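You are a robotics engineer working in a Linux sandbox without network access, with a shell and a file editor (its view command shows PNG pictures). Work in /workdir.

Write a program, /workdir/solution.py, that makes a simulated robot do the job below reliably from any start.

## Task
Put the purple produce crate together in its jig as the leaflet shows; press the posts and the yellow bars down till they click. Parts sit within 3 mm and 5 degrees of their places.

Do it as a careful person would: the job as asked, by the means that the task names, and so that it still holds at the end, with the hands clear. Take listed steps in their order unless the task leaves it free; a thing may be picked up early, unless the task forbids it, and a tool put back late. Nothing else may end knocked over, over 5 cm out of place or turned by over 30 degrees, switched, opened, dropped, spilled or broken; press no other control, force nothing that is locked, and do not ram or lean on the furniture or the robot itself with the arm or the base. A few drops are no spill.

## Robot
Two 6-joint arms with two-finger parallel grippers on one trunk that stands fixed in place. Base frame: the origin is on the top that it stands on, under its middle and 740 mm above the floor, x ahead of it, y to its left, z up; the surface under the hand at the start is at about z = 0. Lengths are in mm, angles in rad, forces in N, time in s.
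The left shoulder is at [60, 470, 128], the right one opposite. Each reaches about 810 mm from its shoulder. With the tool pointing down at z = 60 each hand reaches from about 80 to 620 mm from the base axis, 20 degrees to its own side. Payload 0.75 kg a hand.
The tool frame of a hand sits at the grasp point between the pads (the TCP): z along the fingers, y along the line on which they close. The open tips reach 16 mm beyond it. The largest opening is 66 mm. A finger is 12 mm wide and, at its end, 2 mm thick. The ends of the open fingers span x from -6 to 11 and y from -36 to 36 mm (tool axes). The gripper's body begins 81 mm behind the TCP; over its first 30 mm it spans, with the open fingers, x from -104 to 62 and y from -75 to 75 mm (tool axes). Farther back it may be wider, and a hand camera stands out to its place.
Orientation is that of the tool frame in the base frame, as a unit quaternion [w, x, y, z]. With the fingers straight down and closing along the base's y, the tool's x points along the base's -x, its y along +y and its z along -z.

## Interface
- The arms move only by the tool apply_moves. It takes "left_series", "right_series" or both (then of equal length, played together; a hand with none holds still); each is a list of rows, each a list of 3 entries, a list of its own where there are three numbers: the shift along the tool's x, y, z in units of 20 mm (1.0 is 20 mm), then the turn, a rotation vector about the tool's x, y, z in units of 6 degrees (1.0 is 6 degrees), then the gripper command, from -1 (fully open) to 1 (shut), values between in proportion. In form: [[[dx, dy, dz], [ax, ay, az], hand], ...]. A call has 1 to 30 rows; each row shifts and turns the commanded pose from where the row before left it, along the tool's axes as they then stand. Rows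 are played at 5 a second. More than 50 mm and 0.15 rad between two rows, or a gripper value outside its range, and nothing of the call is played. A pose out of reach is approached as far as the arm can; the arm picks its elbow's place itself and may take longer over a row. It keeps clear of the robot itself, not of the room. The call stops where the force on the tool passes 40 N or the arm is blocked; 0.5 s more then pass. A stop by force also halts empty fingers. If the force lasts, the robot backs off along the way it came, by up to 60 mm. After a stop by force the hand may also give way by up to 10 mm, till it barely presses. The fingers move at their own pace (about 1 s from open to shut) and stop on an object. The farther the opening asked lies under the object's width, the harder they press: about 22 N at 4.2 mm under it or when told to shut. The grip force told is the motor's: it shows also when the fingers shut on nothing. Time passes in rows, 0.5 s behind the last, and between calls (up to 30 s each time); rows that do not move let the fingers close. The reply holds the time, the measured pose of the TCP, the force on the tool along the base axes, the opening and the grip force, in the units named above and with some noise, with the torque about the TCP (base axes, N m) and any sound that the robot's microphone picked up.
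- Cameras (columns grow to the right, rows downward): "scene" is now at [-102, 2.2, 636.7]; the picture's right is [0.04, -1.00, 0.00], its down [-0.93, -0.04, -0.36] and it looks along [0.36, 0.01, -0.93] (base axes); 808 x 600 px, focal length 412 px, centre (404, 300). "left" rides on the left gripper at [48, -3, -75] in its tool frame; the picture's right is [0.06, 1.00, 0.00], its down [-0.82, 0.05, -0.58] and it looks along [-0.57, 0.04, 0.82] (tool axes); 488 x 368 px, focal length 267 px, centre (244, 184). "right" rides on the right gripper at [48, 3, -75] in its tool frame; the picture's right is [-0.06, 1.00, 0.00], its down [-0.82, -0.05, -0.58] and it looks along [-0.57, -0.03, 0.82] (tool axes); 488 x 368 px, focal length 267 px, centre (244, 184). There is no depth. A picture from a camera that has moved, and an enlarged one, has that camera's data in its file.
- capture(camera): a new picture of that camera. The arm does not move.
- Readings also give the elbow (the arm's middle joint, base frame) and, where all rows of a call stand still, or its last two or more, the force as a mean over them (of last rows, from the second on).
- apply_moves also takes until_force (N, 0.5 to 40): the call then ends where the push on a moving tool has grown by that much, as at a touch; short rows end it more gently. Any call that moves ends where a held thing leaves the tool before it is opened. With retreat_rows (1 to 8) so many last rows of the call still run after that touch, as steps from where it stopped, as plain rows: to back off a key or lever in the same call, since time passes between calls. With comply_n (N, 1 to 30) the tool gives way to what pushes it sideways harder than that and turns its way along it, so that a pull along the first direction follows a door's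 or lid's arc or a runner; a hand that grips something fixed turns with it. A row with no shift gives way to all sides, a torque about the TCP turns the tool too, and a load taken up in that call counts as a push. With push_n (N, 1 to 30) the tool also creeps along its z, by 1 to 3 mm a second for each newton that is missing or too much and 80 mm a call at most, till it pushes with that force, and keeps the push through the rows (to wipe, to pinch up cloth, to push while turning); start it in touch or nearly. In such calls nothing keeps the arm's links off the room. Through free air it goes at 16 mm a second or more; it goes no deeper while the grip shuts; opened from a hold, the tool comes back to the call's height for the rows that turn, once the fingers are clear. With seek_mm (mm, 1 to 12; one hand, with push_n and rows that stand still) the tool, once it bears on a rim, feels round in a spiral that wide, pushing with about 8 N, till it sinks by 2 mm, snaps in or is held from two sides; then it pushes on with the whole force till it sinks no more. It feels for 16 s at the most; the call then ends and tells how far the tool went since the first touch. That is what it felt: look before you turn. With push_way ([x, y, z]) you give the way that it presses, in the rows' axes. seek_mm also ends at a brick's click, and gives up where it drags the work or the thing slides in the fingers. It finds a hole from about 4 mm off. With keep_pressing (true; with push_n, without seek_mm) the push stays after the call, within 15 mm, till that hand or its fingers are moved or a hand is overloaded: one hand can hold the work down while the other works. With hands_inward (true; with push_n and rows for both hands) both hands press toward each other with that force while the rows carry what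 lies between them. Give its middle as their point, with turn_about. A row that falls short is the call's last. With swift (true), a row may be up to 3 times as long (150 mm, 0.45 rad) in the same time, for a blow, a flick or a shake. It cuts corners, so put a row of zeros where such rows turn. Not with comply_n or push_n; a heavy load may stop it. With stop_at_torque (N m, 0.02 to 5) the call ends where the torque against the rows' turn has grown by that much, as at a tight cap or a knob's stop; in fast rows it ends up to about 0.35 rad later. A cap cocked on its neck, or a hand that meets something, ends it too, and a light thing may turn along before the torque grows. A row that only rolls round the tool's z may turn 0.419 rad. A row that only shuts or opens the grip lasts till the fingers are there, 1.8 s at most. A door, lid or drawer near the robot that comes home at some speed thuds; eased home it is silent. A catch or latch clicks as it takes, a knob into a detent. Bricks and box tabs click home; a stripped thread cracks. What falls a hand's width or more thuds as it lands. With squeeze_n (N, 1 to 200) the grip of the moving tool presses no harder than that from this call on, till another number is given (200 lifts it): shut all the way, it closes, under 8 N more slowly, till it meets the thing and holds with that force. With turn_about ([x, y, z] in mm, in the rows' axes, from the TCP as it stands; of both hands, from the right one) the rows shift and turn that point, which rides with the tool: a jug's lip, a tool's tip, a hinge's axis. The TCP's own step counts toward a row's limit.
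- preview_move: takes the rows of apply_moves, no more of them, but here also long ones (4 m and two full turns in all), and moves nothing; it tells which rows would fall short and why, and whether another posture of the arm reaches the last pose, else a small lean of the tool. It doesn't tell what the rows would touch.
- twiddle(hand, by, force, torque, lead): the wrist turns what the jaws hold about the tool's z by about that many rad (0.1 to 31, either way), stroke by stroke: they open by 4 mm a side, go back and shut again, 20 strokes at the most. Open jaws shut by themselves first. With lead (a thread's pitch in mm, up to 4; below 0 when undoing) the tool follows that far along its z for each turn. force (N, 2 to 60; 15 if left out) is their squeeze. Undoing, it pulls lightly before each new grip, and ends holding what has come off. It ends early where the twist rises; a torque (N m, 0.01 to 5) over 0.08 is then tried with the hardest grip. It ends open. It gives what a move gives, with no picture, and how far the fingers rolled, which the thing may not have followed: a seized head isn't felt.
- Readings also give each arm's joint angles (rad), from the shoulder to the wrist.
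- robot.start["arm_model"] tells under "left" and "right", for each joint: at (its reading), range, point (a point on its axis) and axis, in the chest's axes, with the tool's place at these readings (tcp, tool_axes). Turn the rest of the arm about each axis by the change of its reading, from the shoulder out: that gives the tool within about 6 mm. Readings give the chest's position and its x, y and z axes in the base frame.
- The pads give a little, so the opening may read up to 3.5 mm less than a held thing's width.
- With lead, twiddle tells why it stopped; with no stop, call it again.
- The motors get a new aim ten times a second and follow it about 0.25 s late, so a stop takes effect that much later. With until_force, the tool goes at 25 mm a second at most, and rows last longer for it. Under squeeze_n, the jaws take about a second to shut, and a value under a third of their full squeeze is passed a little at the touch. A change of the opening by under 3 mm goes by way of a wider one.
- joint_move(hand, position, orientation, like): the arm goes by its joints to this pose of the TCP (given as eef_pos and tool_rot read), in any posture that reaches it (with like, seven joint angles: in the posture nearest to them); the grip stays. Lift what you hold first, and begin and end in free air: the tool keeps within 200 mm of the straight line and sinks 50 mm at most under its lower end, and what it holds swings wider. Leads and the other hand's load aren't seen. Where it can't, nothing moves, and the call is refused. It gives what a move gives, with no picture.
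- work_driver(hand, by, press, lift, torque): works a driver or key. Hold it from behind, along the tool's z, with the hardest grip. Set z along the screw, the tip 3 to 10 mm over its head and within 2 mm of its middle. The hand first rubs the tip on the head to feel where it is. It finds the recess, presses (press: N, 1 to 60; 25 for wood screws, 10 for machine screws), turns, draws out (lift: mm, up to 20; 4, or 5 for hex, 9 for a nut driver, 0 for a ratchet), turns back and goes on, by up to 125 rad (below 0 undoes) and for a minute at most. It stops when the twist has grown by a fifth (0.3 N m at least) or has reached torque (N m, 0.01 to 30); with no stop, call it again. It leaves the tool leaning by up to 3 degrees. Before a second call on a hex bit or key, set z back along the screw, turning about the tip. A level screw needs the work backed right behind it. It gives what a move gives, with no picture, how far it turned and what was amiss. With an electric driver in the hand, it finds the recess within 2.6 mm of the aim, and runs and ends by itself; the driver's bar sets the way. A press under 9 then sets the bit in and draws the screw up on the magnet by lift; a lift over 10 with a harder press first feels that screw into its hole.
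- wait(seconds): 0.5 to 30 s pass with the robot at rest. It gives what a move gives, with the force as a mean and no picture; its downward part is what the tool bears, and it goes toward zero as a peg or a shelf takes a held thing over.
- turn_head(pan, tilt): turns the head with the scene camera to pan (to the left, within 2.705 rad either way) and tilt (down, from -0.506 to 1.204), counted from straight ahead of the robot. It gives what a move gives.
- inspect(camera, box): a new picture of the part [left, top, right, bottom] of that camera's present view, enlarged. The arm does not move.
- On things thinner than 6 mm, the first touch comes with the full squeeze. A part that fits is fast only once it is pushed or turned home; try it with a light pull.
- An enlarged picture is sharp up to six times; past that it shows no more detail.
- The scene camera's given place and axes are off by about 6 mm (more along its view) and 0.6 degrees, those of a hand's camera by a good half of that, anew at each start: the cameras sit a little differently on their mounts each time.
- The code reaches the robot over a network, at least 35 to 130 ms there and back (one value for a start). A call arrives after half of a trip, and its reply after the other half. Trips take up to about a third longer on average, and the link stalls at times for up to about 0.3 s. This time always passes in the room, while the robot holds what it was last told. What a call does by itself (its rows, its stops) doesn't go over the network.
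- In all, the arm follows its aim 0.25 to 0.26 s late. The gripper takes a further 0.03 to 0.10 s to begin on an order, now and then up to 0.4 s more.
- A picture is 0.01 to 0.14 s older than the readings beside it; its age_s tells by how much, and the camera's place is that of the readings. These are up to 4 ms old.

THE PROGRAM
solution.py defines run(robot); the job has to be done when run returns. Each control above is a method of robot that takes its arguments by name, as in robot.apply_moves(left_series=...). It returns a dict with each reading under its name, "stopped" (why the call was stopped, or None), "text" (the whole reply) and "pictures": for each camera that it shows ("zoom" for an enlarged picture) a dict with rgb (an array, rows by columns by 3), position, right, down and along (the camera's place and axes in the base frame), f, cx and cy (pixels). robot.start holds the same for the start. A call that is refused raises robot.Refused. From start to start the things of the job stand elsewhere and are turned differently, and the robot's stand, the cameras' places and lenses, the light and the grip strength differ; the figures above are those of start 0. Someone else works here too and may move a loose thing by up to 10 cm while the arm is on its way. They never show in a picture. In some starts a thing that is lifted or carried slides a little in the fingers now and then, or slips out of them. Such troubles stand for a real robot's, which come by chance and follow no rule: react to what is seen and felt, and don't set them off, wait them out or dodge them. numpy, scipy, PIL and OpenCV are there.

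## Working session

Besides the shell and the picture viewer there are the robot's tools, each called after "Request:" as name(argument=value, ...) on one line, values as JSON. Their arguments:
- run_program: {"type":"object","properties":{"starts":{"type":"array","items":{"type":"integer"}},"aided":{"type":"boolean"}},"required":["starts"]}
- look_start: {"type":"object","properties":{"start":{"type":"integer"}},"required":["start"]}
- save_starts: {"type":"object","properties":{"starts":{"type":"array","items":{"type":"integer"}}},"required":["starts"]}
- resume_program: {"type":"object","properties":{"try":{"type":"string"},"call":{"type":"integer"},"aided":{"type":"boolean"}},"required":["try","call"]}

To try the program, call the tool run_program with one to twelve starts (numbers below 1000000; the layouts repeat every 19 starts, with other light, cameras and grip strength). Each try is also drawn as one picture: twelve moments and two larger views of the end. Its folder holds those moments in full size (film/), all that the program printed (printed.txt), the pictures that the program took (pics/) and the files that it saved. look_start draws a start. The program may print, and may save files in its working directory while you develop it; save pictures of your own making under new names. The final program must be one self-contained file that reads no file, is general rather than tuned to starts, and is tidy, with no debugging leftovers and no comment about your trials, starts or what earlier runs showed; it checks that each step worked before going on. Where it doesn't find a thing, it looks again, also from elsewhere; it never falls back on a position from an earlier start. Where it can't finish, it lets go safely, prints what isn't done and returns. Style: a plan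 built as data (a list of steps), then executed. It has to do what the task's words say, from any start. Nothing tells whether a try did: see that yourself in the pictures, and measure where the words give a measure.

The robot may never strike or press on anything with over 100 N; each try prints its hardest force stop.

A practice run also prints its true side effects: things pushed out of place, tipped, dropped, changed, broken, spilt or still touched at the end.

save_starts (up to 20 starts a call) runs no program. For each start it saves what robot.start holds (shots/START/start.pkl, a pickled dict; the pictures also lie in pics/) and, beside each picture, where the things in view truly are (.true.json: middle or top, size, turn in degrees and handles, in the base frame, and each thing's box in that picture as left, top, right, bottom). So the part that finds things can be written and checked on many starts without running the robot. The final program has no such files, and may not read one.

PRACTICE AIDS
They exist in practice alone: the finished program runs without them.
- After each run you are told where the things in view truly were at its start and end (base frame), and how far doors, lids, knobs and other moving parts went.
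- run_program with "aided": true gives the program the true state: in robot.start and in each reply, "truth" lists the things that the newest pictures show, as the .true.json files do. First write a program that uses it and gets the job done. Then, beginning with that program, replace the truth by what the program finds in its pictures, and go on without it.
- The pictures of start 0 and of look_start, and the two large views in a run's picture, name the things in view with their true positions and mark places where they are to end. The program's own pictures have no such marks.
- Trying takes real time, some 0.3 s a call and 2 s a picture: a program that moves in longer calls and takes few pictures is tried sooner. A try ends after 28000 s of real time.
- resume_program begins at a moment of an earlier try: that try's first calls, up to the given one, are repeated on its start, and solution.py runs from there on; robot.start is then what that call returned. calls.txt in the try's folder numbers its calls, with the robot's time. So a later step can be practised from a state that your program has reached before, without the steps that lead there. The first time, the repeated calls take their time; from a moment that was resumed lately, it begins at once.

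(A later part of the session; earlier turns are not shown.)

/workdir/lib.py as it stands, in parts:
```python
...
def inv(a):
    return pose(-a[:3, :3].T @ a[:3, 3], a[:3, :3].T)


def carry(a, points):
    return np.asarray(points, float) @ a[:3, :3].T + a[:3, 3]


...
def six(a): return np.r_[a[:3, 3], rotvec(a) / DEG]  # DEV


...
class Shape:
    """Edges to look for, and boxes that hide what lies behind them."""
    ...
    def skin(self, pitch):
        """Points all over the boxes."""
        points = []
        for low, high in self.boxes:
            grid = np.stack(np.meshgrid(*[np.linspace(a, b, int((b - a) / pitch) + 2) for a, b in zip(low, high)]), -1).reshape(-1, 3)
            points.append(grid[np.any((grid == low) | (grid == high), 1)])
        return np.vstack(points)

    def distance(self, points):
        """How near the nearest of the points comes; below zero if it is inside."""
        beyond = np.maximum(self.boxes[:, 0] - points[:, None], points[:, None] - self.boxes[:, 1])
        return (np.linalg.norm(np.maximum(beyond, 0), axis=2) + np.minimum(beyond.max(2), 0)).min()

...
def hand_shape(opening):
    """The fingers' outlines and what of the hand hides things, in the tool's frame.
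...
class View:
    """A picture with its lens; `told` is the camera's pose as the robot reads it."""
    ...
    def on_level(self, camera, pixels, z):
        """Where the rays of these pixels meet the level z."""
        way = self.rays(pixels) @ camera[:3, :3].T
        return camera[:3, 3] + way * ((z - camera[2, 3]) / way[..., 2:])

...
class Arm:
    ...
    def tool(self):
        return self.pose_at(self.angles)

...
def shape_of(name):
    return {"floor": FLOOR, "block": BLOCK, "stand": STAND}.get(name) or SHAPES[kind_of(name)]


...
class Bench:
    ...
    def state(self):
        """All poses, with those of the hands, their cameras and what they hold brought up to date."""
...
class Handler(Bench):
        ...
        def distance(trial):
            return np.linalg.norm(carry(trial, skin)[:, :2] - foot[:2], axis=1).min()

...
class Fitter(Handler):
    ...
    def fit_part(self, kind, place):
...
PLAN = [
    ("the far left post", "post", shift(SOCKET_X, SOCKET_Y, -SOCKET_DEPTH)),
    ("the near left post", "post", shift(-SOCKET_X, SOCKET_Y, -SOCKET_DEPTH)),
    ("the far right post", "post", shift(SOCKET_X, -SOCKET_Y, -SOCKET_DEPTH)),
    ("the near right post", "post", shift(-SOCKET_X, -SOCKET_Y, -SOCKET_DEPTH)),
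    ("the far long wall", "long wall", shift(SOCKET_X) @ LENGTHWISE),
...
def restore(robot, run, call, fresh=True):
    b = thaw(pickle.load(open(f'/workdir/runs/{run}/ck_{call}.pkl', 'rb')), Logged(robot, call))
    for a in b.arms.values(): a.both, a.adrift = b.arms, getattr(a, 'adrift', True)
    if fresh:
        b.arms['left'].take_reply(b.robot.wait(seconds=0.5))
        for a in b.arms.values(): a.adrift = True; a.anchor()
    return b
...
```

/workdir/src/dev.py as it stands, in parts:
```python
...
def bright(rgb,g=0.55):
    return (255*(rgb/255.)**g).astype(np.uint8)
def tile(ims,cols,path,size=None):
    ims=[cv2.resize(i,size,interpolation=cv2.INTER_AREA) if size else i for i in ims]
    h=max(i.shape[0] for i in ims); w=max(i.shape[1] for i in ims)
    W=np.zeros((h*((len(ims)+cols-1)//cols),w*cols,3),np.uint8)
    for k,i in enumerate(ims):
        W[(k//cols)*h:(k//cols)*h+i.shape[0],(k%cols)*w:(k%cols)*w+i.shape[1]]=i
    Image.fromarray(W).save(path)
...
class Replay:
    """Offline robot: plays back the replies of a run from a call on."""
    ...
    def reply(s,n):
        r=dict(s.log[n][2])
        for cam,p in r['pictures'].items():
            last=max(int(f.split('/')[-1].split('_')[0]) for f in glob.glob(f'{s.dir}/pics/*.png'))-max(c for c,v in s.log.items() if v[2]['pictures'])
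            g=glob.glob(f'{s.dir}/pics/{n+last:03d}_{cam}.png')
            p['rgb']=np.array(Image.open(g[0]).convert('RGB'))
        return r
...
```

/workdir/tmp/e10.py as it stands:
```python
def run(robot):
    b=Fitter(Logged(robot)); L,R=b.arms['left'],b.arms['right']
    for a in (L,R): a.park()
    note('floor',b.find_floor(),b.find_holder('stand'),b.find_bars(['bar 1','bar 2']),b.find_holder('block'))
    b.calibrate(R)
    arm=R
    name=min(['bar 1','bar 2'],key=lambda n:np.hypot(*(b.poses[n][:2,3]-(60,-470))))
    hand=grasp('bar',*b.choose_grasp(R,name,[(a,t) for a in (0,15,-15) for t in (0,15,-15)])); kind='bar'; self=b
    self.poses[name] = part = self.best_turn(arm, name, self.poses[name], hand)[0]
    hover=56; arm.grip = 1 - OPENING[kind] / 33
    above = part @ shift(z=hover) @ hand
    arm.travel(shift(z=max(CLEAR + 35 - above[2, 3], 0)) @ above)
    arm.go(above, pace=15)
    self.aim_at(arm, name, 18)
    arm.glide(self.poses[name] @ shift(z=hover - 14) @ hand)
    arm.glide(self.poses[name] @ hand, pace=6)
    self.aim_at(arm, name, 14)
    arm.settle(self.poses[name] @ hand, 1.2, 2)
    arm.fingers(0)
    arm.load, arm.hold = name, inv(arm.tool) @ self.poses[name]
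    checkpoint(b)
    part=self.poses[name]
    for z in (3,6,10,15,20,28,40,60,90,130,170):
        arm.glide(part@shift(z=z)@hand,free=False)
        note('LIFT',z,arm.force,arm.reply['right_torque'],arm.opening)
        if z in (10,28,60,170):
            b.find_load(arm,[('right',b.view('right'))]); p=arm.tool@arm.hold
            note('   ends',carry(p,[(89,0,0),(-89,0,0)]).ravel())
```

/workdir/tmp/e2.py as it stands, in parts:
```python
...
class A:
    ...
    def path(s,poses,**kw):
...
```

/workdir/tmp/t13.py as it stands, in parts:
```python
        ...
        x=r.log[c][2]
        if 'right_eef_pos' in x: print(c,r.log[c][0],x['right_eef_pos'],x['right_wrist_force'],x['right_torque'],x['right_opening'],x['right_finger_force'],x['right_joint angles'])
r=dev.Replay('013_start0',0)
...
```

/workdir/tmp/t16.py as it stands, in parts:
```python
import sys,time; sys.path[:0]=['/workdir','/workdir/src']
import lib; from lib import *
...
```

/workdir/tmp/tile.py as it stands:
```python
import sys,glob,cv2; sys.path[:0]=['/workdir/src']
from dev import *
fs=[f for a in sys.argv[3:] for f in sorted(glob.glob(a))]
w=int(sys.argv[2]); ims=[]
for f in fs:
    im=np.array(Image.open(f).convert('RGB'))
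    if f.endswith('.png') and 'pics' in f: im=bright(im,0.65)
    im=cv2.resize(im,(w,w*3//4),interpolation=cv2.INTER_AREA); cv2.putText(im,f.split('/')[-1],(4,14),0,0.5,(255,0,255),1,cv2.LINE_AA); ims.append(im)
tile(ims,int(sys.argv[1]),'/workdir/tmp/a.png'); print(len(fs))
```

Request:
run_program(starts=[28,37,26,29,20,35])

```text
start 28: the program ran to its end; ended at 734 s after 432 calls; force stops 0; side effects: none; picture: runs/015_start28/film.png
truly, at the start (base frame, mm): long crate wall middle [78.0, 349.0, 55.0], turned 5.0 degrees; long crate wall middle [82.0, 305.0, 55.0], turned 5.0 degrees; short crate wall middle [86.0, 261.0, 55.0], turned 5.0 degrees; short crate wall middle [90.0, 217.0, 55.0], turned 5.0 degrees; corner post middle [241.0, -203.0, 67.0], turned -74.0 degrees; corner post middle [301.0, -186.0, 67.0], turned -74.0 degrees; corner post middle [258.0, -262.0, 67.0], turned -74.0 degrees; corner post middle [318.0, -246.0, 67.0], turned -74.0 degrees; stacking bar middle [29.0, -279.0, 10.0], turned 14.0 degrees; stacking bar middle [97.0, -306.0, 10.0], turned -2.0 degrees; crate floor middle [199.0, 0.0, 14.0], turned -90.0 degrees; leaflet middle [520.0, -56.0, 133.0], turned -93.0 degrees; post block middle [279.0, -224.0, 10.0], turned -74.0 degrees; wall stand middle [84.0, 286.0, 15.0], turned -85.0 degrees
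truly, at the end (base frame, mm): long crate wall middle [273.0, 2.0, 71.0], turned -90.0 degrees; long crate wall middle [123.0, 1.0, 71.0], turned -90.0 degrees; short crate wall middle [198.0, -114.0, 71.0], turned -180.0 degrees; short crate wall middle [197.0, 116.0, 71.0], turned -180.0 degrees; corner post middle [273.0, -114.0, 71.0], turned -180.0 degrees; corner post middle [123.0, 116.0, 71.0], turned -90.0 degrees; corner post middle [123.0, -114.0, 71.0], turned -91.0 degrees; corner post middle [273.0, 116.0, 71.0], turned -90.0 degrees; stacking bar middle [198.0, -114.0, 129.0], turned -90.0 degrees; stacking bar middle [198.0, 116.0, 129.0], turned 90.0 degrees; post block middle [278.0, -225.0, 10.0], turned -75.0 degrees; wall stand middle [84.0, 284.0, 15.0], turned -85.0 degrees

start 37: the program ran to its end; ended at 716 s after 443 calls; force stops 3, the hardest at 64 N; side effects: none; picture: runs/015_start37/film.png
truly, at the start (base frame, mm): long crate wall middle [240.0, 314.0, 55.0], turned -35.0 degrees; long crate wall middle [215.0, 279.0, 55.0], turned -35.0 degrees; short crate wall middle [189.0, 243.0, 55.0], turned -35.0 degrees; short crate wall middle [164.0, 207.0, 55.0], turned -35.0 degrees; corner post middle [188.0, -276.0, 67.0], turned -91.0 degrees; corner post middle [250.0, -277.0, 67.0], turned -91.0 degrees; corner post middle [187.0, -338.0, 67.0], turned -91.0 degrees; corner post middle [249.0, -339.0, 67.0], turned -91.0 degrees; stacking bar middle [57.0, -285.0, 10.0], turned 4.0 degrees; stacking bar middle [130.0, -322.0, 10.0], turned -4.0 degrees; leaflet middle [509.0, -26.0, 133.0], turned -85.0 degrees; crate floor middle [199.0, -50.0, 14.0], turned -90.0 degrees; post block middle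 [219.0, -308.0, 10.0], turned -91.0 degrees; wall stand middle [203.0, 263.0, 15.0], turned -125.0 degrees
truly, at the end (base frame, mm): long crate wall middle [274.0, -49.0, 71.0], turned -90.0 degrees; long crate wall middle [124.0, -49.0, 71.0], turned -90.0 degrees; short crate wall middle [199.0, -164.0, 71.0], turned 0.0 degrees; corner post middle [124.0, 66.0, 71.0], turned -90.0 degrees; corner post middle [274.0, -164.0, 71.0], turned -180.0 degrees; corner post middle [274.0, 66.0, 71.0], turned -180.0 degrees; corner post middle [124.0, -164.0, 71.0], turned -91.0 degrees; stacking bar middle [199.0, 66.0, 129.0], turned 90.0 degrees; stacking bar middle [130.0, -322.0, 10.0], turned -4.0 degrees; post block middle [219.0, -308.0, 10.0], turned -91.0 degrees; wall stand middle [203.0, 262.0, 15.0], turned -125.0 degrees
the right bar stopped in row 9 (right hand): the force on the tool passed its limit at 50 N (the readings are from after the stop); the commanded pose is now the measured one
the right bar stopped in row 8 (right hand): the force on the tool passed its limit at 61 N (the readings are from after the stop); the commanded pose is now the measured one
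the right bar stopped in row 9 (right hand): the force on the tool passed its limit at 64 N (the readings are from after the stop); the commanded pose is now the measured one

start 26: the program ran to its end; ended at 721 s after 418 calls; force stops 0; side effects: none; picture: runs/015_start26/film.png
truly, at the start (base frame, mm): long crate wall middle [205.0, 360.0, 55.0], turned 36.0 degrees; long crate wall middle [231.0, 324.0, 55.0], turned 36.0 degrees; short crate wall middle [257.0, 289.0, 55.0], turned 36.0 degrees; short crate wall middle [283.0, 253.0, 55.0], turned 36.0 degrees; corner post middle [223.0, -249.0, 67.0], turned -61.0 degrees; corner post middle [277.0, -219.0, 67.0], turned -61.0 degrees; corner post middle [254.0, -303.0, 67.0], turned -61.0 degrees; corner post middle [308.0, -273.0, 67.0], turned -61.0 degrees; stacking bar middle [33.0, -225.0, 10.0], turned 5.0 degrees; stacking bar middle [132.0, -273.0, 10.0], turned -8.0 degrees; leaflet middle [481.0, 54.0, 133.0], turned -82.0 degrees; post block middle [266.0, -261.0, 10.0], turned -61.0 degrees; crate floor middle [199.0, 0.0, 14.0], turned -90.0 degrees; wall stand middle [242.0, 308.0, 15.0], turned -54.0 degrees
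truly, at the end (base frame, mm): long crate wall middle [273.0, -1.0, 71.0], turned -90.0 degrees; long crate wall middle [124.0, -1.0, 71.0], turned -90.0 degrees; short crate wall middle [199.0, 115.0, 71.0], turned 0.0 degrees; short crate wall middle [198.0, -115.0, 71.0], turned 0.0 degrees; corner post middle [274.0, 114.0, 71.0], turned 0.0 degrees; corner post middle [273.0, -116.0, 71.0], turned -180.0 degrees; corner post middle [124.0, 115.0, 71.0], turned 90.0 degrees; corner post middle [123.0, -115.0, 71.0], turned -91.0 degrees; stacking bar middle [199.0, 115.0, 129.0], turned -90.0 degrees; stacking bar middle [198.0, -115.0, 129.0], turned -90.0 degrees; wall stand middle [243.0, 307.0, 15.0], turned -53.0 degrees; post block middle [265.0, -262.0, 10.0], turned -60.0 degrees

start 29: the program ran to its end; ended at 371 s after 226 calls; force stops 2, the hardest at 41 N; side effects: kd post is still touched; picture: runs/015_start29/film.png
truly, at the start (base frame, mm): long crate wall middle [91.0, 330.0, 55.0], turned 35.0 degrees; long crate wall middle [116.0, 294.0, 55.0], turned 35.0 degrees; short crate wall middle [141.0, 258.0, 55.0], turned 35.0 degrees; short crate wall middle [165.0, 222.0, 55.0], turned 35.0 degrees; corner post middle [213.0, -256.0, 67.0], turned -87.0 degrees; corner post middle [274.0, -253.0, 67.0], turned -87.0 degrees; corner post middle [215.0, -318.0, 67.0], turned -87.0 degrees; corner post middle [277.0, -315.0, 67.0], turned -87.0 degrees; stacking bar middle [27.0, -163.0, 10.0], turned -17.0 degrees; stacking bar middle [158.0, -264.0, 10.0], turned -2.0 degrees; leaflet middle [458.0, -25.0, 133.0], turned -95.0 degrees; crate floor middle [199.0, 0.0, 14.0], turned -90.0 degrees; post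 block middle [245.0, -285.0, 10.0], turned -87.0 degrees; wall stand middle [127.0, 278.0, 15.0], turned -55.0 degrees
truly, at the end (base frame, mm): long crate wall middle [91.0, 330.0, 55.0], turned 35.0 degrees; long crate wall middle [116.0, 294.0, 55.0], turned 35.0 degrees; short crate wall middle [141.0, 258.0, 55.0], turned 35.0 degrees; short crate wall middle [165.0, 222.0, 55.0], turned 35.0 degrees; corner post middle [125.0, -109.0, 225.0], turned 179.0 degrees; corner post middle [269.0, -114.0, 72.0], turned -90.0 degrees; corner post middle [118.0, 115.0, 79.0], turned 180.0 degrees; corner post middle [267.0, 116.0, 72.0], turned -90.0 degrees; stacking bar middle [27.0, -163.0, 10.0], turned -17.0 degrees; stacking bar middle [158.0, -264.0, 10.0], turned -2.0 degrees; crate floor middle [191.0, 0.0, 18.0], turned -90.0 degrees; wall stand middle [127.0, 278.0, 15.0], turned -55.0 degrees; post block middle [245.0, -285.0, 10.0], turned -88.0 degrees; leaflet middle [458.0, -25.0, 133.0], turned -95.0 degrees
the near right post stopped in row 6 (right hand): the force on the tool passed its limit at 40 N (the readings are from after the stop); the commanded pose is now the measured one
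the near right post stopped in row 7 (right hand): the force on the tool passed its limit at 41 N (the readings are from after the stop); the commanded pose is now the measured one
the near right post post 4 is not seen in the hand

start 20: the program ran to its end; ended at 716 s after 422 calls; force stops 0; side effects: none; picture: runs/015_start20/film.png
truly, at the start (base frame, mm): long crate wall middle [153.0, 340.0, 55.0], turned 21.0 degrees; long crate wall middle [170.0, 299.0, 55.0], turned 21.0 degrees; short crate wall middle [186.0, 258.0, 55.0], turned 21.0 degrees; short crate wall middle [202.0, 217.0, 55.0], turned 21.0 degrees; corner post middle [177.0, -289.0, 67.0], turned -64.0 degrees; corner post middle [232.0, -263.0, 67.0], turned -64.0 degrees; corner post middle [203.0, -345.0, 67.0], turned -64.0 degrees; corner post middle [259.0, -318.0, 67.0], turned -64.0 degrees; stacking bar middle [41.0, -240.0, 10.0], turned -7.0 degrees; stacking bar middle [109.0, -314.0, 10.0], turned -7.0 degrees; leaflet middle [468.0, -96.0, 133.0], turned -81.0 degrees; crate floor middle [199.0, 0.0, 14.0], turned -90.0 degrees; post block middle [218.0, -304.0, 10.0], turned -64.0 degrees; wall stand middle [177.0, 281.0, 15.0], turned -69.0 degrees
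truly, at the end (base frame, mm): long crate wall middle [274.0, 1.0, 71.0], turned -90.0 degrees; long crate wall middle [124.0, 1.0, 71.0], turned -90.0 degrees; short crate wall middle [199.0, 116.0, 71.0], turned 0.0 degrees; short crate wall middle [199.0, -114.0, 71.0], turned -180.0 degrees; corner post middle [274.0, 116.0, 71.0], turned 179.0 degrees; corner post middle [274.0, -114.0, 71.0], turned -180.0 degrees; corner post middle [124.0, 116.0, 71.0], turned 90.0 degrees; corner post middle [124.0, -114.0, 71.0], turned -91.0 degrees; stacking bar middle [199.0, 116.0, 129.0], turned 90.0 degrees; stacking bar middle [199.0, -114.0, 129.0], turned -90.0 degrees; post block middle [217.0, -304.0, 10.0], turned -64.0 degrees; wall stand middle [177.0, 280.0, 15.0], turned -69.0 degrees; leaflet middle [468.0, -96.0, 133.0], turned -81.0 degrees

start 35: the program ran to its end; ended at 703 s after 416 calls; force stops 0; side effects: none; picture: runs/015_start35/film.png
truly, at the start (base frame, mm): long crate wall middle [242.0, 354.0, 55.0], turned 15.0 degrees; long crate wall middle [253.0, 312.0, 55.0], turned 15.0 degrees; short crate wall middle [265.0, 269.0, 55.0], turned 15.0 degrees; short crate wall middle [276.0, 227.0, 55.0], turned 15.0 degrees; corner post middle [264.0, -175.0, 67.0], turned -91.0 degrees; corner post middle [326.0, -176.0, 67.0], turned -91.0 degrees; corner post middle [263.0, -237.0, 67.0], turned -91.0 degrees; corner post middle [325.0, -238.0, 67.0], turned -91.0 degrees; stacking bar middle [2.0, -250.0, 10.0], turned 7.0 degrees; stacking bar middle [114.0, -324.0, 10.0], turned 26.0 degrees; leaflet middle [483.0, -129.0, 133.0], turned -84.0 degrees; post block middle [295.0, -207.0, 10.0], turned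 -91.0 degrees; crate floor middle [199.0, 0.0, 14.0], turned -90.0 degrees; wall stand middle [258.0, 293.0, 15.0], turned -75.0 degrees
truly, at the end (base frame, mm): long crate wall middle [273.0, 1.0, 71.0], turned -90.0 degrees; long crate wall middle [124.0, 1.0, 71.0], turned -90.0 degrees; short crate wall middle [199.0, -115.0, 71.0], turned 0.0 degrees; short crate wall middle [198.0, 116.0, 71.0], turned 0.0 degrees; corner post middle [123.0, -114.0, 71.0], turned 179.0 degrees; corner post middle [273.0, -114.0, 71.0], turned 0.0 degrees; corner post middle [273.0, 116.0, 71.0], turned -90.0 degrees; corner post middle [123.0, 116.0, 71.0], turned 0.0 degrees; stacking bar middle [198.0, 116.0, 129.0], turned 90.0 degrees; stacking bar middle [198.0, -114.0, 129.0], turned -90.0 degrees; wall stand middle [259.0, 292.0, 15.0], turned -75.0 degrees; post block middle [295.0, -207.0, 10.0], turned -91.0 degrees; leaflet middle [483.0, -129.0, 133.0], turned -84.0 degrees
```

```bash
cd /workdir; cat > tmp/ev.sh <<'E'
#!/bin/bash
for d in "$@"; do echo "== $d"; grep -E 'TROUBLE|FAILED|NOT RIGHT|LOST|CRASH|GAVE|FINISHED|find_load|thud|pop|force on|crack|short of|RECOVER' $d/log.txt | cut -c1-210; done
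E
chmod +x tmp/ev.sh; tmp/ev.sh runs/015*; awk '/STEP 3/{f=1} f' runs/015_start29/log.txt | grep -v settle | cut -c1-200 | head -40
```

```text
== runs/015_start20
[422 716s] FINISHED
== runs/015_start26
[418 720s] FINISHED
== runs/015_start28
[213 360s] find_load long wall 2 [0.85, 0.84, 0.85, 0.49] [ 5.21  0.12 -3.51  0.21 -3.69 -0.1 ]
[277 475s] find_load short wall 2 [0.91, 0.93, 0.85, 0.9] [ 1.8  -0.1  -3.38 -0.17 -0.27 -0.4 ]
[326 561s] find_load short wall 1 [0.67, 0.68, 0.67, 0.54] [-2.04 -0.18 -0.35  0.19  1.53  0.02]
[432 734s] FINISHED
== runs/015_start29
[69 118s] find_load post 2 [0.68, 0.52, 0.59, 0.48] [ 0.68 -0.68 -0.41 -0.87 -0.18  0.45]
[119 206s] find_load post 1 [0.64, 0.63, 0.53, 0.6] [-0.29 -0.67 -0.19 -0.87  0.4   0.47]
[179 306s]    said stops so far: 1, the hardest at 40 N | stopped in row 6 (right hand): the force on the tool passed its limit at 40 N (the readings are from after the stop); the commanded pose is now the meas
[179 306s] TROUBLE the near right post stopped in row 6 (right hand): the force on the tool passed its limit at 40 N (the readings are from after the stop); the commanded pose is now the measured one
[194 321s]    said stops so far: 2, the hardest at 41 N | stopped in row 7 (right hand): the force on the tool passed its limit at 41 N (the readings are from after the stop); the commanded pose is now the meas
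[194 321s] TROUBLE the near right post stopped in row 7 (right hand): the force on the tool passed its limit at 41 N (the readings are from after the stop); the commanded pose is now the measured one
[212 356s] SEAT FAILED post 4
[213 359s]    said heard: pop | stops so far: 2, the hardest at 41 N
[218 363s] find_load post 4 [0.65, 0.62, 0.6, 0.62] [  7.12  -0.27 -20.5   -0.69  -5.02   1.11]
[218 363s] TROUBLE the near right post post 4 is not seen in the hand
[226 371s] GAVE UP
== runs/015_start35
[302 508s] find_load short wall 1 [0.49, 0.48, 0.59, 0.58] [ 3.73 -0.07 -2.54 -0.16 -4.5  -0.55]
[416 702s] FINISHED
== runs/015_start37
[395 658s]    said stops so far: 1, the hardest at 50 N | stopped in row 9 (right hand): the force on the tool passed its limit at 50 N (the readings are from after the stop); the commanded pose is now the meas
[395 658s] TROUBLE the right bar stopped in row 9 (right hand): the force on the tool passed its limit at 50 N (the readings are from after the stop); the commanded pose is now the measured one
[414 682s]    said stops so far: 2, the hardest at 61 N | stopped in row 8 (right hand): the force on the tool passed its limit at 61 N (the readings are from after the stop); the commanded pose is now the meas
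[414 682s] TROUBLE the right bar stopped in row 8 (right hand): the force on the tool passed its limit at 61 N (the readings are from after the stop); the commanded pose is now the measured one
[432 705s]    said stops so far: 3, the hardest at 64 N | stopped in row 9 (right hand): the force on the tool passed its limit at 64 N (the readings are from after the stop); the commanded pose is now the meas
[432 705s] TROUBLE the right bar stopped in row 9 (right hand): the force on the tool passed its limit at 64 N (the readings are from after the stop); the commanded pose is now the measured one
[443 716s] GAVE UP
[159 271s] #### STEP 3 the near right post
[161 271s] find_holder block [0.74, 0.74, 0.73, 0.44] [ 245.99 -292.74   -0.01    0.     -0.   -176.5 ]
[161 271s] best_grasp right post 4 [0.01, 0.27]
[161 271s] best_grasp left post 4 [inf, inf]
[162 277s]    go [-0.26 -1.88  3.66]
[163 278s]    go [1.53 0.74 7.21]
[164 278s] aim_at post 4 {'post 4': 0.9} tool [ 0.64  0.01  0.2   0.08  0.09 -0.04] part [ 0.1   0.    0.01  0.11  0.14 -0.13]
[165 281s]    glide [ 0.15  0.45 -1.81] [ 0.32 -0.37 -0.09] [8 1 1 8 0 8] [ 2.49  2.58 -6.15  0.32  1.88 -1.5 ] [ 0.9 -1.4  2.9]
[166 284s]    glide [-0.92  0.09 -0.85] [ 0.17 -0.04 -0.18] [8 1 1 8 0 8] [-1.41 -0.94 -2.95  2.56  0.22 -3.43] [0.1 0.2 3. ]
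[167 284s] aim_at post 4 {'post 4': 0.85} tool [ 0.42 -0.45  0.27  0.07 -0.01 -0.04] part [ 0.07  0.08  0.01  0.01  0.1  -0.16]
[169 288s] gripped post 4 23.2 miss [-0.56  0.62  0.3  -0.15 -0.08  0.27]
[169 288s] way_out [0. 0. 0. 0. 0. 0.]
[170 290s]    glide [1.4  0.51 1.65] [ 0.22  0.25 -0.19] [8 0 0 8 1 8] [  0.13 -16.59 -20.1    3.46   6.08  -3.96] [ 1.1  0.4 -3.6]
[171 292s]    go [ 0.26  0.46 -0.88]
[172 292s] watch post 4 {'post 4': 0.9} 23.2 hold [-0.16 -0.16 -0.27 -0.17  0.11  0.05]
[172 292s] == checkpoint in hand
[173 298s]    go [ 1.53 -2.14  3.54]
[174 300s]    go [1.75 4.   8.15]
[176 300s] measure post 4 {'post 4': 0.66, 'floor': 0.85} at [ 2.22  6.21 36.92  1.29 -0.46  0.67] 
      hold [-0.31  0.16  0.39  0.04 -0.44  0.81] tool [-0.84  0.3   0.67 -0.09  0.23 -0.03] floor [ 0.01 -0.    0.03]
[179 306s]    said stops so far: 1, the hardest at 40 N | stopped in row 6 (right hand): the force on the tool passed its limit at 40 N (the readings are from after the stop); the commanded pose is no
[179 306s] TROUBLE the near right post stopped in row 6 (right hand): the force on the tool passed its limit at 40 N (the readings are from after the stop); the commanded pose is now the measured one
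[185 310s]    go [-2.33  2.07  4.39]
[188 314s] == checkpoint recovered 3
[189 314s] #### STEP 3 the near right post
[189 314s] == checkpoint in hand
[190 316s]    go [1.5  3.71 1.27]
[191 318s]    go [0.91 3.73 9.41]
[193 318s] measure post 4 {'post 4': 0.72, 'floor': 0.84} at [ 0.42  5.36 36.63  1.07  0.43  0.77] 
      hold [-1.12 -0.11 -1.6  -0.27  0.68  0.89] tool [-0.38  0.13  0.2   0.08  0.1   0.  ] floor [ 0.09  0.23 -0.  ]
[194 321s]    said stops so far: 2, the hardest at 41 N | stopped in row 7 (right hand): the force on the tool passed its limit at 41 N (the readings are from after the stop); the commanded pose is no
[194 321s] TROUBLE the near right post stopped in row 7 (right hand): the force on the tool passed its limit at 41 N (the readings are from after the stop); the commanded pose is now the measured one
[200 324s]    go [-1.93  2.09  5.19]
[203 329s] == checkpoint recovered 3
[204 329s] #### STEP 3 the near right post
[204 329s] == checkpoint in hand
[205 330s]    go [1.53 3.15 1.9 ]
[206 332s]    go [0.27 3.13 8.32]
[208 332s] measure post 4 {'post 4': 0.76, 'floor': 0.85} at [-0.64  4.72 36.9   1.2   0.73  0.62] 
      hold [-1.31 -0.18 -0.61 -0.16  1.    0.47] tool [-0.08 -0.04 -0.17 -0.1   0.02  0.04] floor [0.01 0.09 0.01]
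```

```bash
cd /workdir; awk '/^\[17[3-9]|^\[19[1-4]|^\[20[6-9]|^\[21[0-3]/' runs/015_start29/log.txt | grep -v '^\[... ....\] #' | cut -c1-200; python3 tmp/tile.py 3 600 'runs/015_start29/show/0176*' 'runs/015_start29/pics/18[1-3]*.png' 'runs/015_start29/show/0208*1.jpg'
```

```text
[173 298s]    go [ 1.53 -2.14  3.54]
[174 300s]    go [1.75 4.   8.15]
[176 300s] measure post 4 {'post 4': 0.66, 'floor': 0.85} at [ 2.22  6.21 36.92  1.29 -0.46  0.67] 
[177 302s]    settle [ -1.7   8.7 -16.6] [-2.56 -0.34  0.01] [1 1 1 1 0 1] [ 4.89 29.32 14.9  -0.06 -3.47  1.39]
[178 305s]    settle [ -1.59   9.19 -16.5 ] [-2.56 -0.34 -0.11] [1 1 1 1 0 1] [ 5.91 49.38 29.71 -1.38 -6.77  4.63]
[179 306s]    said stops so far: 1, the hardest at 40 N | stopped in row 6 (right hand): the force on the tool passed its limit at 40 N (the readings are from after the stop); the commanded pose is no
[179 306s] TROUBLE the near right post stopped in row 6 (right hand): the force on the tool passed its limit at 40 N (the readings are from after the stop); the commanded pose is now the measured one
[191 318s]    go [0.91 3.73 9.41]
[193 318s] measure post 4 {'post 4': 0.72, 'floor': 0.84} at [ 0.42  5.36 36.63  1.07  0.43  0.77] 
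[194 321s]    said stops so far: 2, the hardest at 41 N | stopped in row 7 (right hand): the force on the tool passed its limit at 41 N (the readings are from after the stop); the commanded pose is no
[194 321s] TROUBLE the near right post stopped in row 7 (right hand): the force on the tool passed its limit at 41 N (the readings are from after the stop); the commanded pose is now the measured one
[206 332s]    go [0.27 3.13 8.32]
[208 332s] measure post 4 {'post 4': 0.76, 'floor': 0.85} at [-0.64  4.72 36.9   1.2   0.73  0.62] 
[209 335s]    said heard: snap | stops so far: 2, the hardest at 41 N
[209 335s]    settle [-0.57 -0.74  3.23] [ 0.55 -0.14 -0.47] [1 1 1 1 0 1] [ 4.15 24.55 21.05  3.61 -5.05  8.08]
[210 337s]    settle [-0.32 -1.55  3.5 ] [ 0.55 -0.03 -0.47] [1 1 1 1 0 1] [ 4.7  19.37 18.61  4.28 -4.08 13.88]
[211 340s]    settle [-0.43 -1.56  3.5 ] [ 0.44 -0.03 -0.24] [1 1 1 1 0 1] [ 5.32 16.95 15.4   5.02 -1.23 14.1 ]
[212 356s] seated [-0.11 -1.67 13.54 -0.85  0.23 -2.88]  
[212 356s] SEAT FAILED post 4
[213 359s]    said heard: pop | stops so far: 2, the hardest at 41 N
3
```

View /workdir/tmp/a.png

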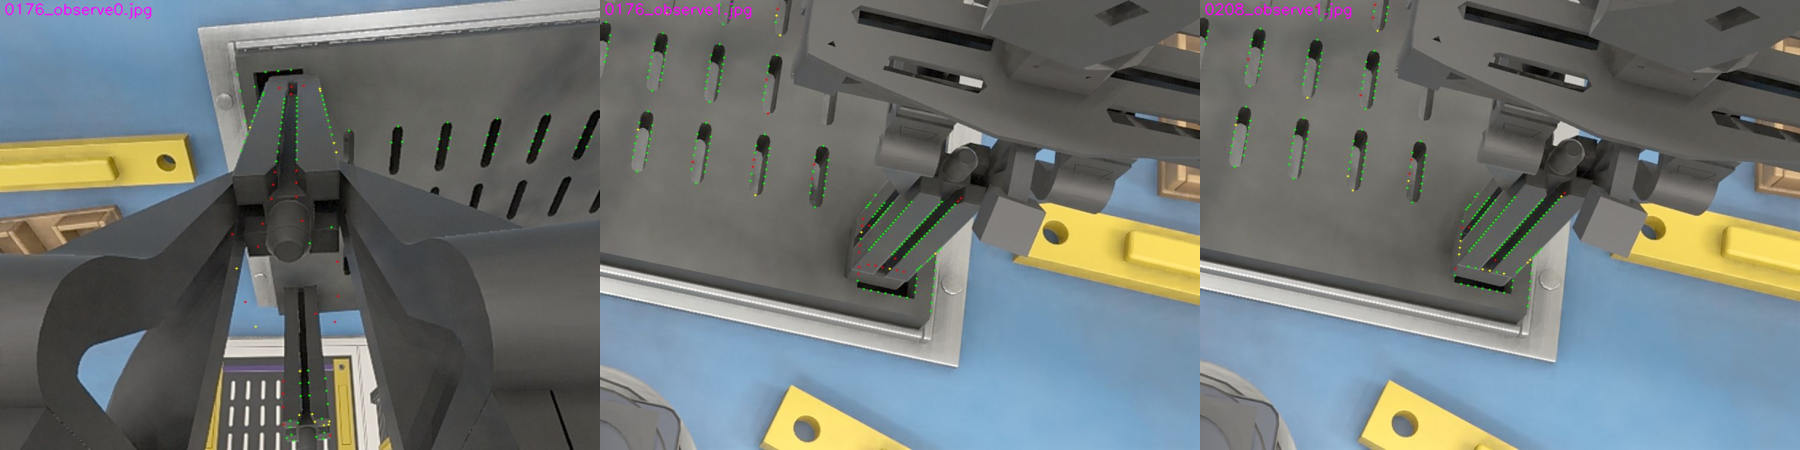

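```bash
cd /workdir; awk '/STEP 9/{f=1} f' runs/015_start37/log.txt | cut -c1-220 | head -14; ls runs/015_start37/pics | grep -E '^39.*png'; python3 tmp/tile.py 3 600 'runs/015_start37/show/039*' 'runs/015_start37/pics/39[6-9]*.png'
```

```text
[388 646s] #### STEP 9 the right bar
[390 646s] find_bar 0.7 [ 128.87 -325.77   -0.      0.     -0.01   86.18]
[390 646s] best_grasp right bar 2 [40.37, 5.94, 8.5, 11.16, 13.48, 10.12, 8.87, 12.32, 81.08, 21.95, 9.03, 10.71]
[390 646s] best_grasp left bar 2 [inf, inf, inf, inf, inf, inf, inf, inf, inf, inf, inf, inf]
[391 651s]    go [1.2  1.23 8.37]
[392 654s]    go [3.01 7.41 7.53]
[393 654s] aim_at bar 2 {'bar 2': 0.8} tool [-0.06  0.14  0.07 -0.02  0.03  0.02] part [-0.01 -0.03  0.    0.02 -0.07  0.07]
[394 656s]    glide [-2.21 -0.15 -1.99] [ 0.09 -0.43  0.13] [8 1 1 8 0 1] [-3.64 -1.5   0.02 -1.53  0.47 -1.4 ] [-0.3  0.1  1.9]
[395 658s]    said stops so far: 1, the hardest at 50 N | stopped in row 9 (right hand): the force on the tool passed its limit at 50 N (the readings are from after the stop); the commanded pose is now the measured one
[395 658s]    glide [ -2.93  -2.22 -18.25] [ 0.77 -2.76 -0.12] [8 1 1 0 0 1] [ -3.27  65.78  17.59  -6.63 -37.79  10.73] [-1.9 -6.7  4. ]
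[395 658s] TROUBLE the right bar stopped in row 9 (right hand): the force on the tool passed its limit at 50 N (the readings are from after the stop); the commanded pose is now the measured one
[401 662s]    go [-2.08  1.51  5.17]
[406 670s]    go [-4.27 -0.88  4.16]
[406 670s] == checkpoint recovered 9
392_right.png
396_right.png
397_zoom.png
3
```

View /workdir/tmp/a.png

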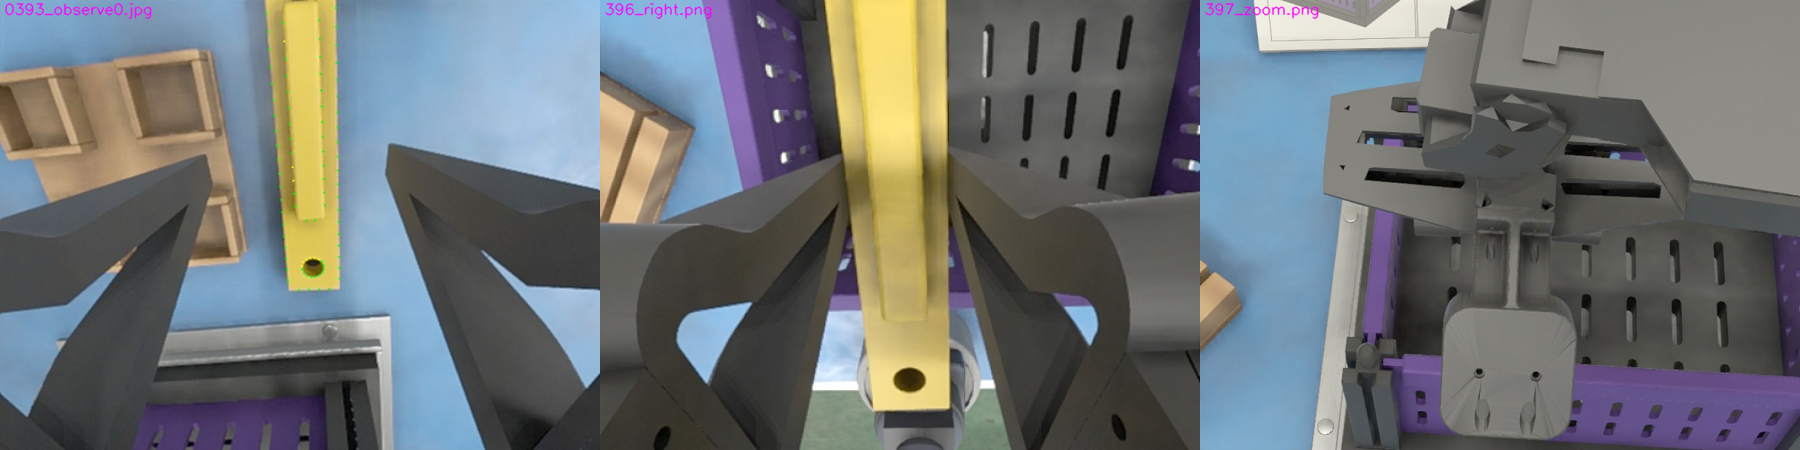

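```bash
cd /workdir; python3 - <<'E'
p='src/dev.py'; s=open(p).read()
a=s.index("            last=max("); b=s.index("            p['rgb']=np.array(Image.open(g[0])")
s=s[:a]+"""            files=sorted(glob.glob(f'{s.dir}/pics/*_{cam}.png'),key=lambda f:int(f.split('/')[-1].split('_')[0]))
            calls=[c for c,v in s.log.items() if cam in v[2]['pictures']]
            g=[files[calls.index(n)-len(calls)]]
"""+s[b:]
open(p,'w').write(s)
E
cat > tmp/pv.py <<'E'
"""pv.py run cols width first last : pictures of these calls"""
import sys; sys.path[:0]=['/workdir/src']
from dev import *
r=Replay(sys.argv[1]); w=int(sys.argv[3]); ims=[]
for a in sys.argv[4:]:
    lo,hi=(a.split('-')*2)[:2]
    for c in range(int(lo),int(hi)+1):
        if c in r.log:
            for cam,p in r.reply(c)['pictures'].items():
                im=cv2.resize(bright(p['rgb'],0.65),(w,w*3//4),interpolation=cv2.INTER_AREA); cv2.putText(im,f'{c} {cam}',(4,14),0,0.5,(255,0,255),1,cv2.LINE_AA); ims.append(im)
tile(ims,int(sys.argv[2]),'/workdir/tmp/a.png')
E
python3 tmp/pv.py 015_start37 2 760 396 398 417 435
```

```text
(no output)
```

View /workdir/tmp/a.png

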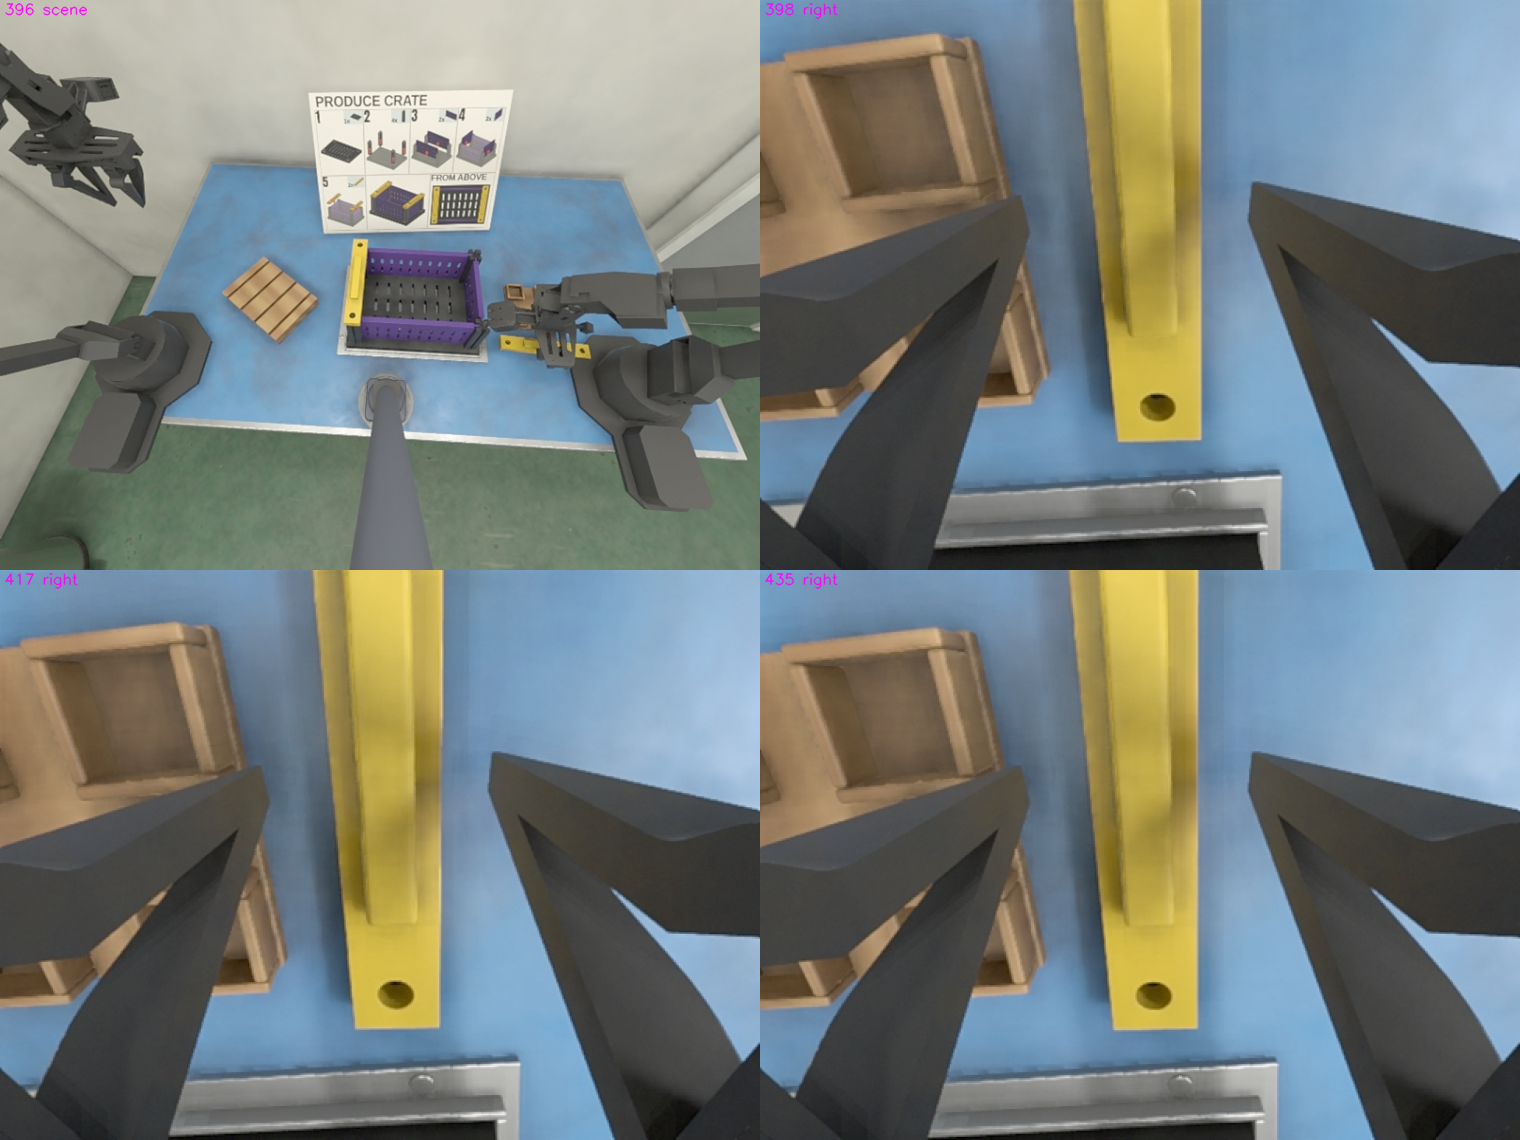

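```bash
cd /workdir; cat > tmp/t18.py <<'E'
import sys; sys.path[:0]=['/workdir','/workdir/src']
import lib; from lib import *
import dev
r=dev.Replay('015_start37',388); b=restore(r,'015_start37',388,False); lib.note=lambda *a:None
try: b.fit_part(*PLAN[9][1:])
except Trouble as t: print(t)
R=b.arms['right']
for c in (394,395,414,432,396,398):
    x=r.log[c][2]
    if 'right_eef_pos' in x: print(c,x['right_eef_pos'],x['right_wrist_force'],x['right_torque'],x['right_joint angles'],x['right_opening'])
poses=b.state(); H=hand_shape(54)
for i,box in enumerate(H.boxes):
    P=carry(R.tool,Shape(boxes=[box]).skin(3)); foot=R.chain.points[0]
    rr=np.hypot(P[:,0]-foot[0],P[:,1]-foot[1]); k=rr.argmin()
    print(box.ravel(),{n:round(float(shape_of(n).distance(carry(inv(poses[n]),P))),1) for n in ('block','post 4','post 3','post 2','post 1','short wall 1') if shape_of(n).distance(carry(inv(poses[n]),P))<25},'foot r,z',round(rr[k]),round(P[k,2]))
print(six(poses['block']),six(R.tool))
v=View(r.reply(398)['pictures']['right']); cam=R.tool@R.mount; k=488/760
for px,z in (((975-760,38),6),((1050-760,372),6),((938-760,35),20),((1008-760,198),20),((786-760,55),20)):
    print(z,carry(inv(poses['block']),v.on_level(cam,np.array(px)*k,z)))
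E
python3 tmp/t18.py
```

```text
stopped in row 9 (right hand): the force on the tool passed its limit at 50 N (the readings are from after the stop); the commanded pose is now the measured one
394 [131.4, -314.8, 63.7] [-0.3, 0.1, 1.9] [-0.09, -0.01, -0.02] [1.215, -0.265, 0.0, 2.464, -0.068, 1.203, -0.278] 53.7
395 [134.0, -309.9, 37.7] [-1.9, -6.7, 4.0] [1.53, -0.08, 0.04] [1.211, -0.208, 0.0, 2.515, -0.075, 1.052, -0.272] 53.7
414 [133.7, -313.5, 34.7] [-0.3, -2.3, 2.4] [1.04, -0.01, 0.02] [1.204, -0.202, 0.0, 2.525, -0.073, 1.047, -0.29] 53.6
432 [133.0, -313.7, 35.6] [0.2, -1.9, -0.2] [0.54, -0.04, 0.03] [1.206, -0.204, 0.0, 2.524, -0.072, 1.054, -0.286] 53.9
[-106.  -30. -150.    0.   30.  -81.] {'post 3': 5.2, 'short wall 1': 13.7} foot r,z 179 116
[ -32.  -78. -125.   28.   78.  -81.] {} foot r,z 149 121
[ -40.  -40. -250.   40.   40. -125.] {} foot r,z 148 167
[  53.  -16. -100.   66.   16.  -68.] {} foot r,z 118 117
[  25.  -16. -125.   66.   16.  -84.] {} foot r,z 121 133
[-7. 27.  6.  7. 33. 16.] {} foot r,z 152 22
[-10.  27.  -6.  10.  37.   6.] {} foot r,z 151 33
[-14.  27. -20.  14.  42.  -6.] {} foot r,z 149 45
[-19.  27. -40.  19.  49. -20.] {} foot r,z 146 60
[-26.  27. -81.  26.  59. -40.] {} foot r,z 143 81
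[ -7. -33.   6.   7. -27.  16.] {'block': 3.4} foot r,z 174 23
[-10. -37.  -6.  10. -27.   6.] {'block': 9.3} foot r,z 173 33
[-14. -42. -20.  14. -27.  -6.] {'block': 20.2} foot r,z 172 46
[-19. -49. -40.  19. -27. -20.] {} foot r,z 170 61
[-26. -59. -81.  26. -27. -40.] {} foot r,z 168 82
[ 218.66 -313.19   -0.01   -0.     -0.     89.83] [ 131.88 -314.31   36.84  117.22 -124.67   13.27]
6 [-46.72  52.51   6.01]
6 [48.86 51.44  6.01]
20 [-45.66  49.86  20.01]
20 [-10.63  56.41  20.01]
20 [-46.03  15.82  20.01]
```

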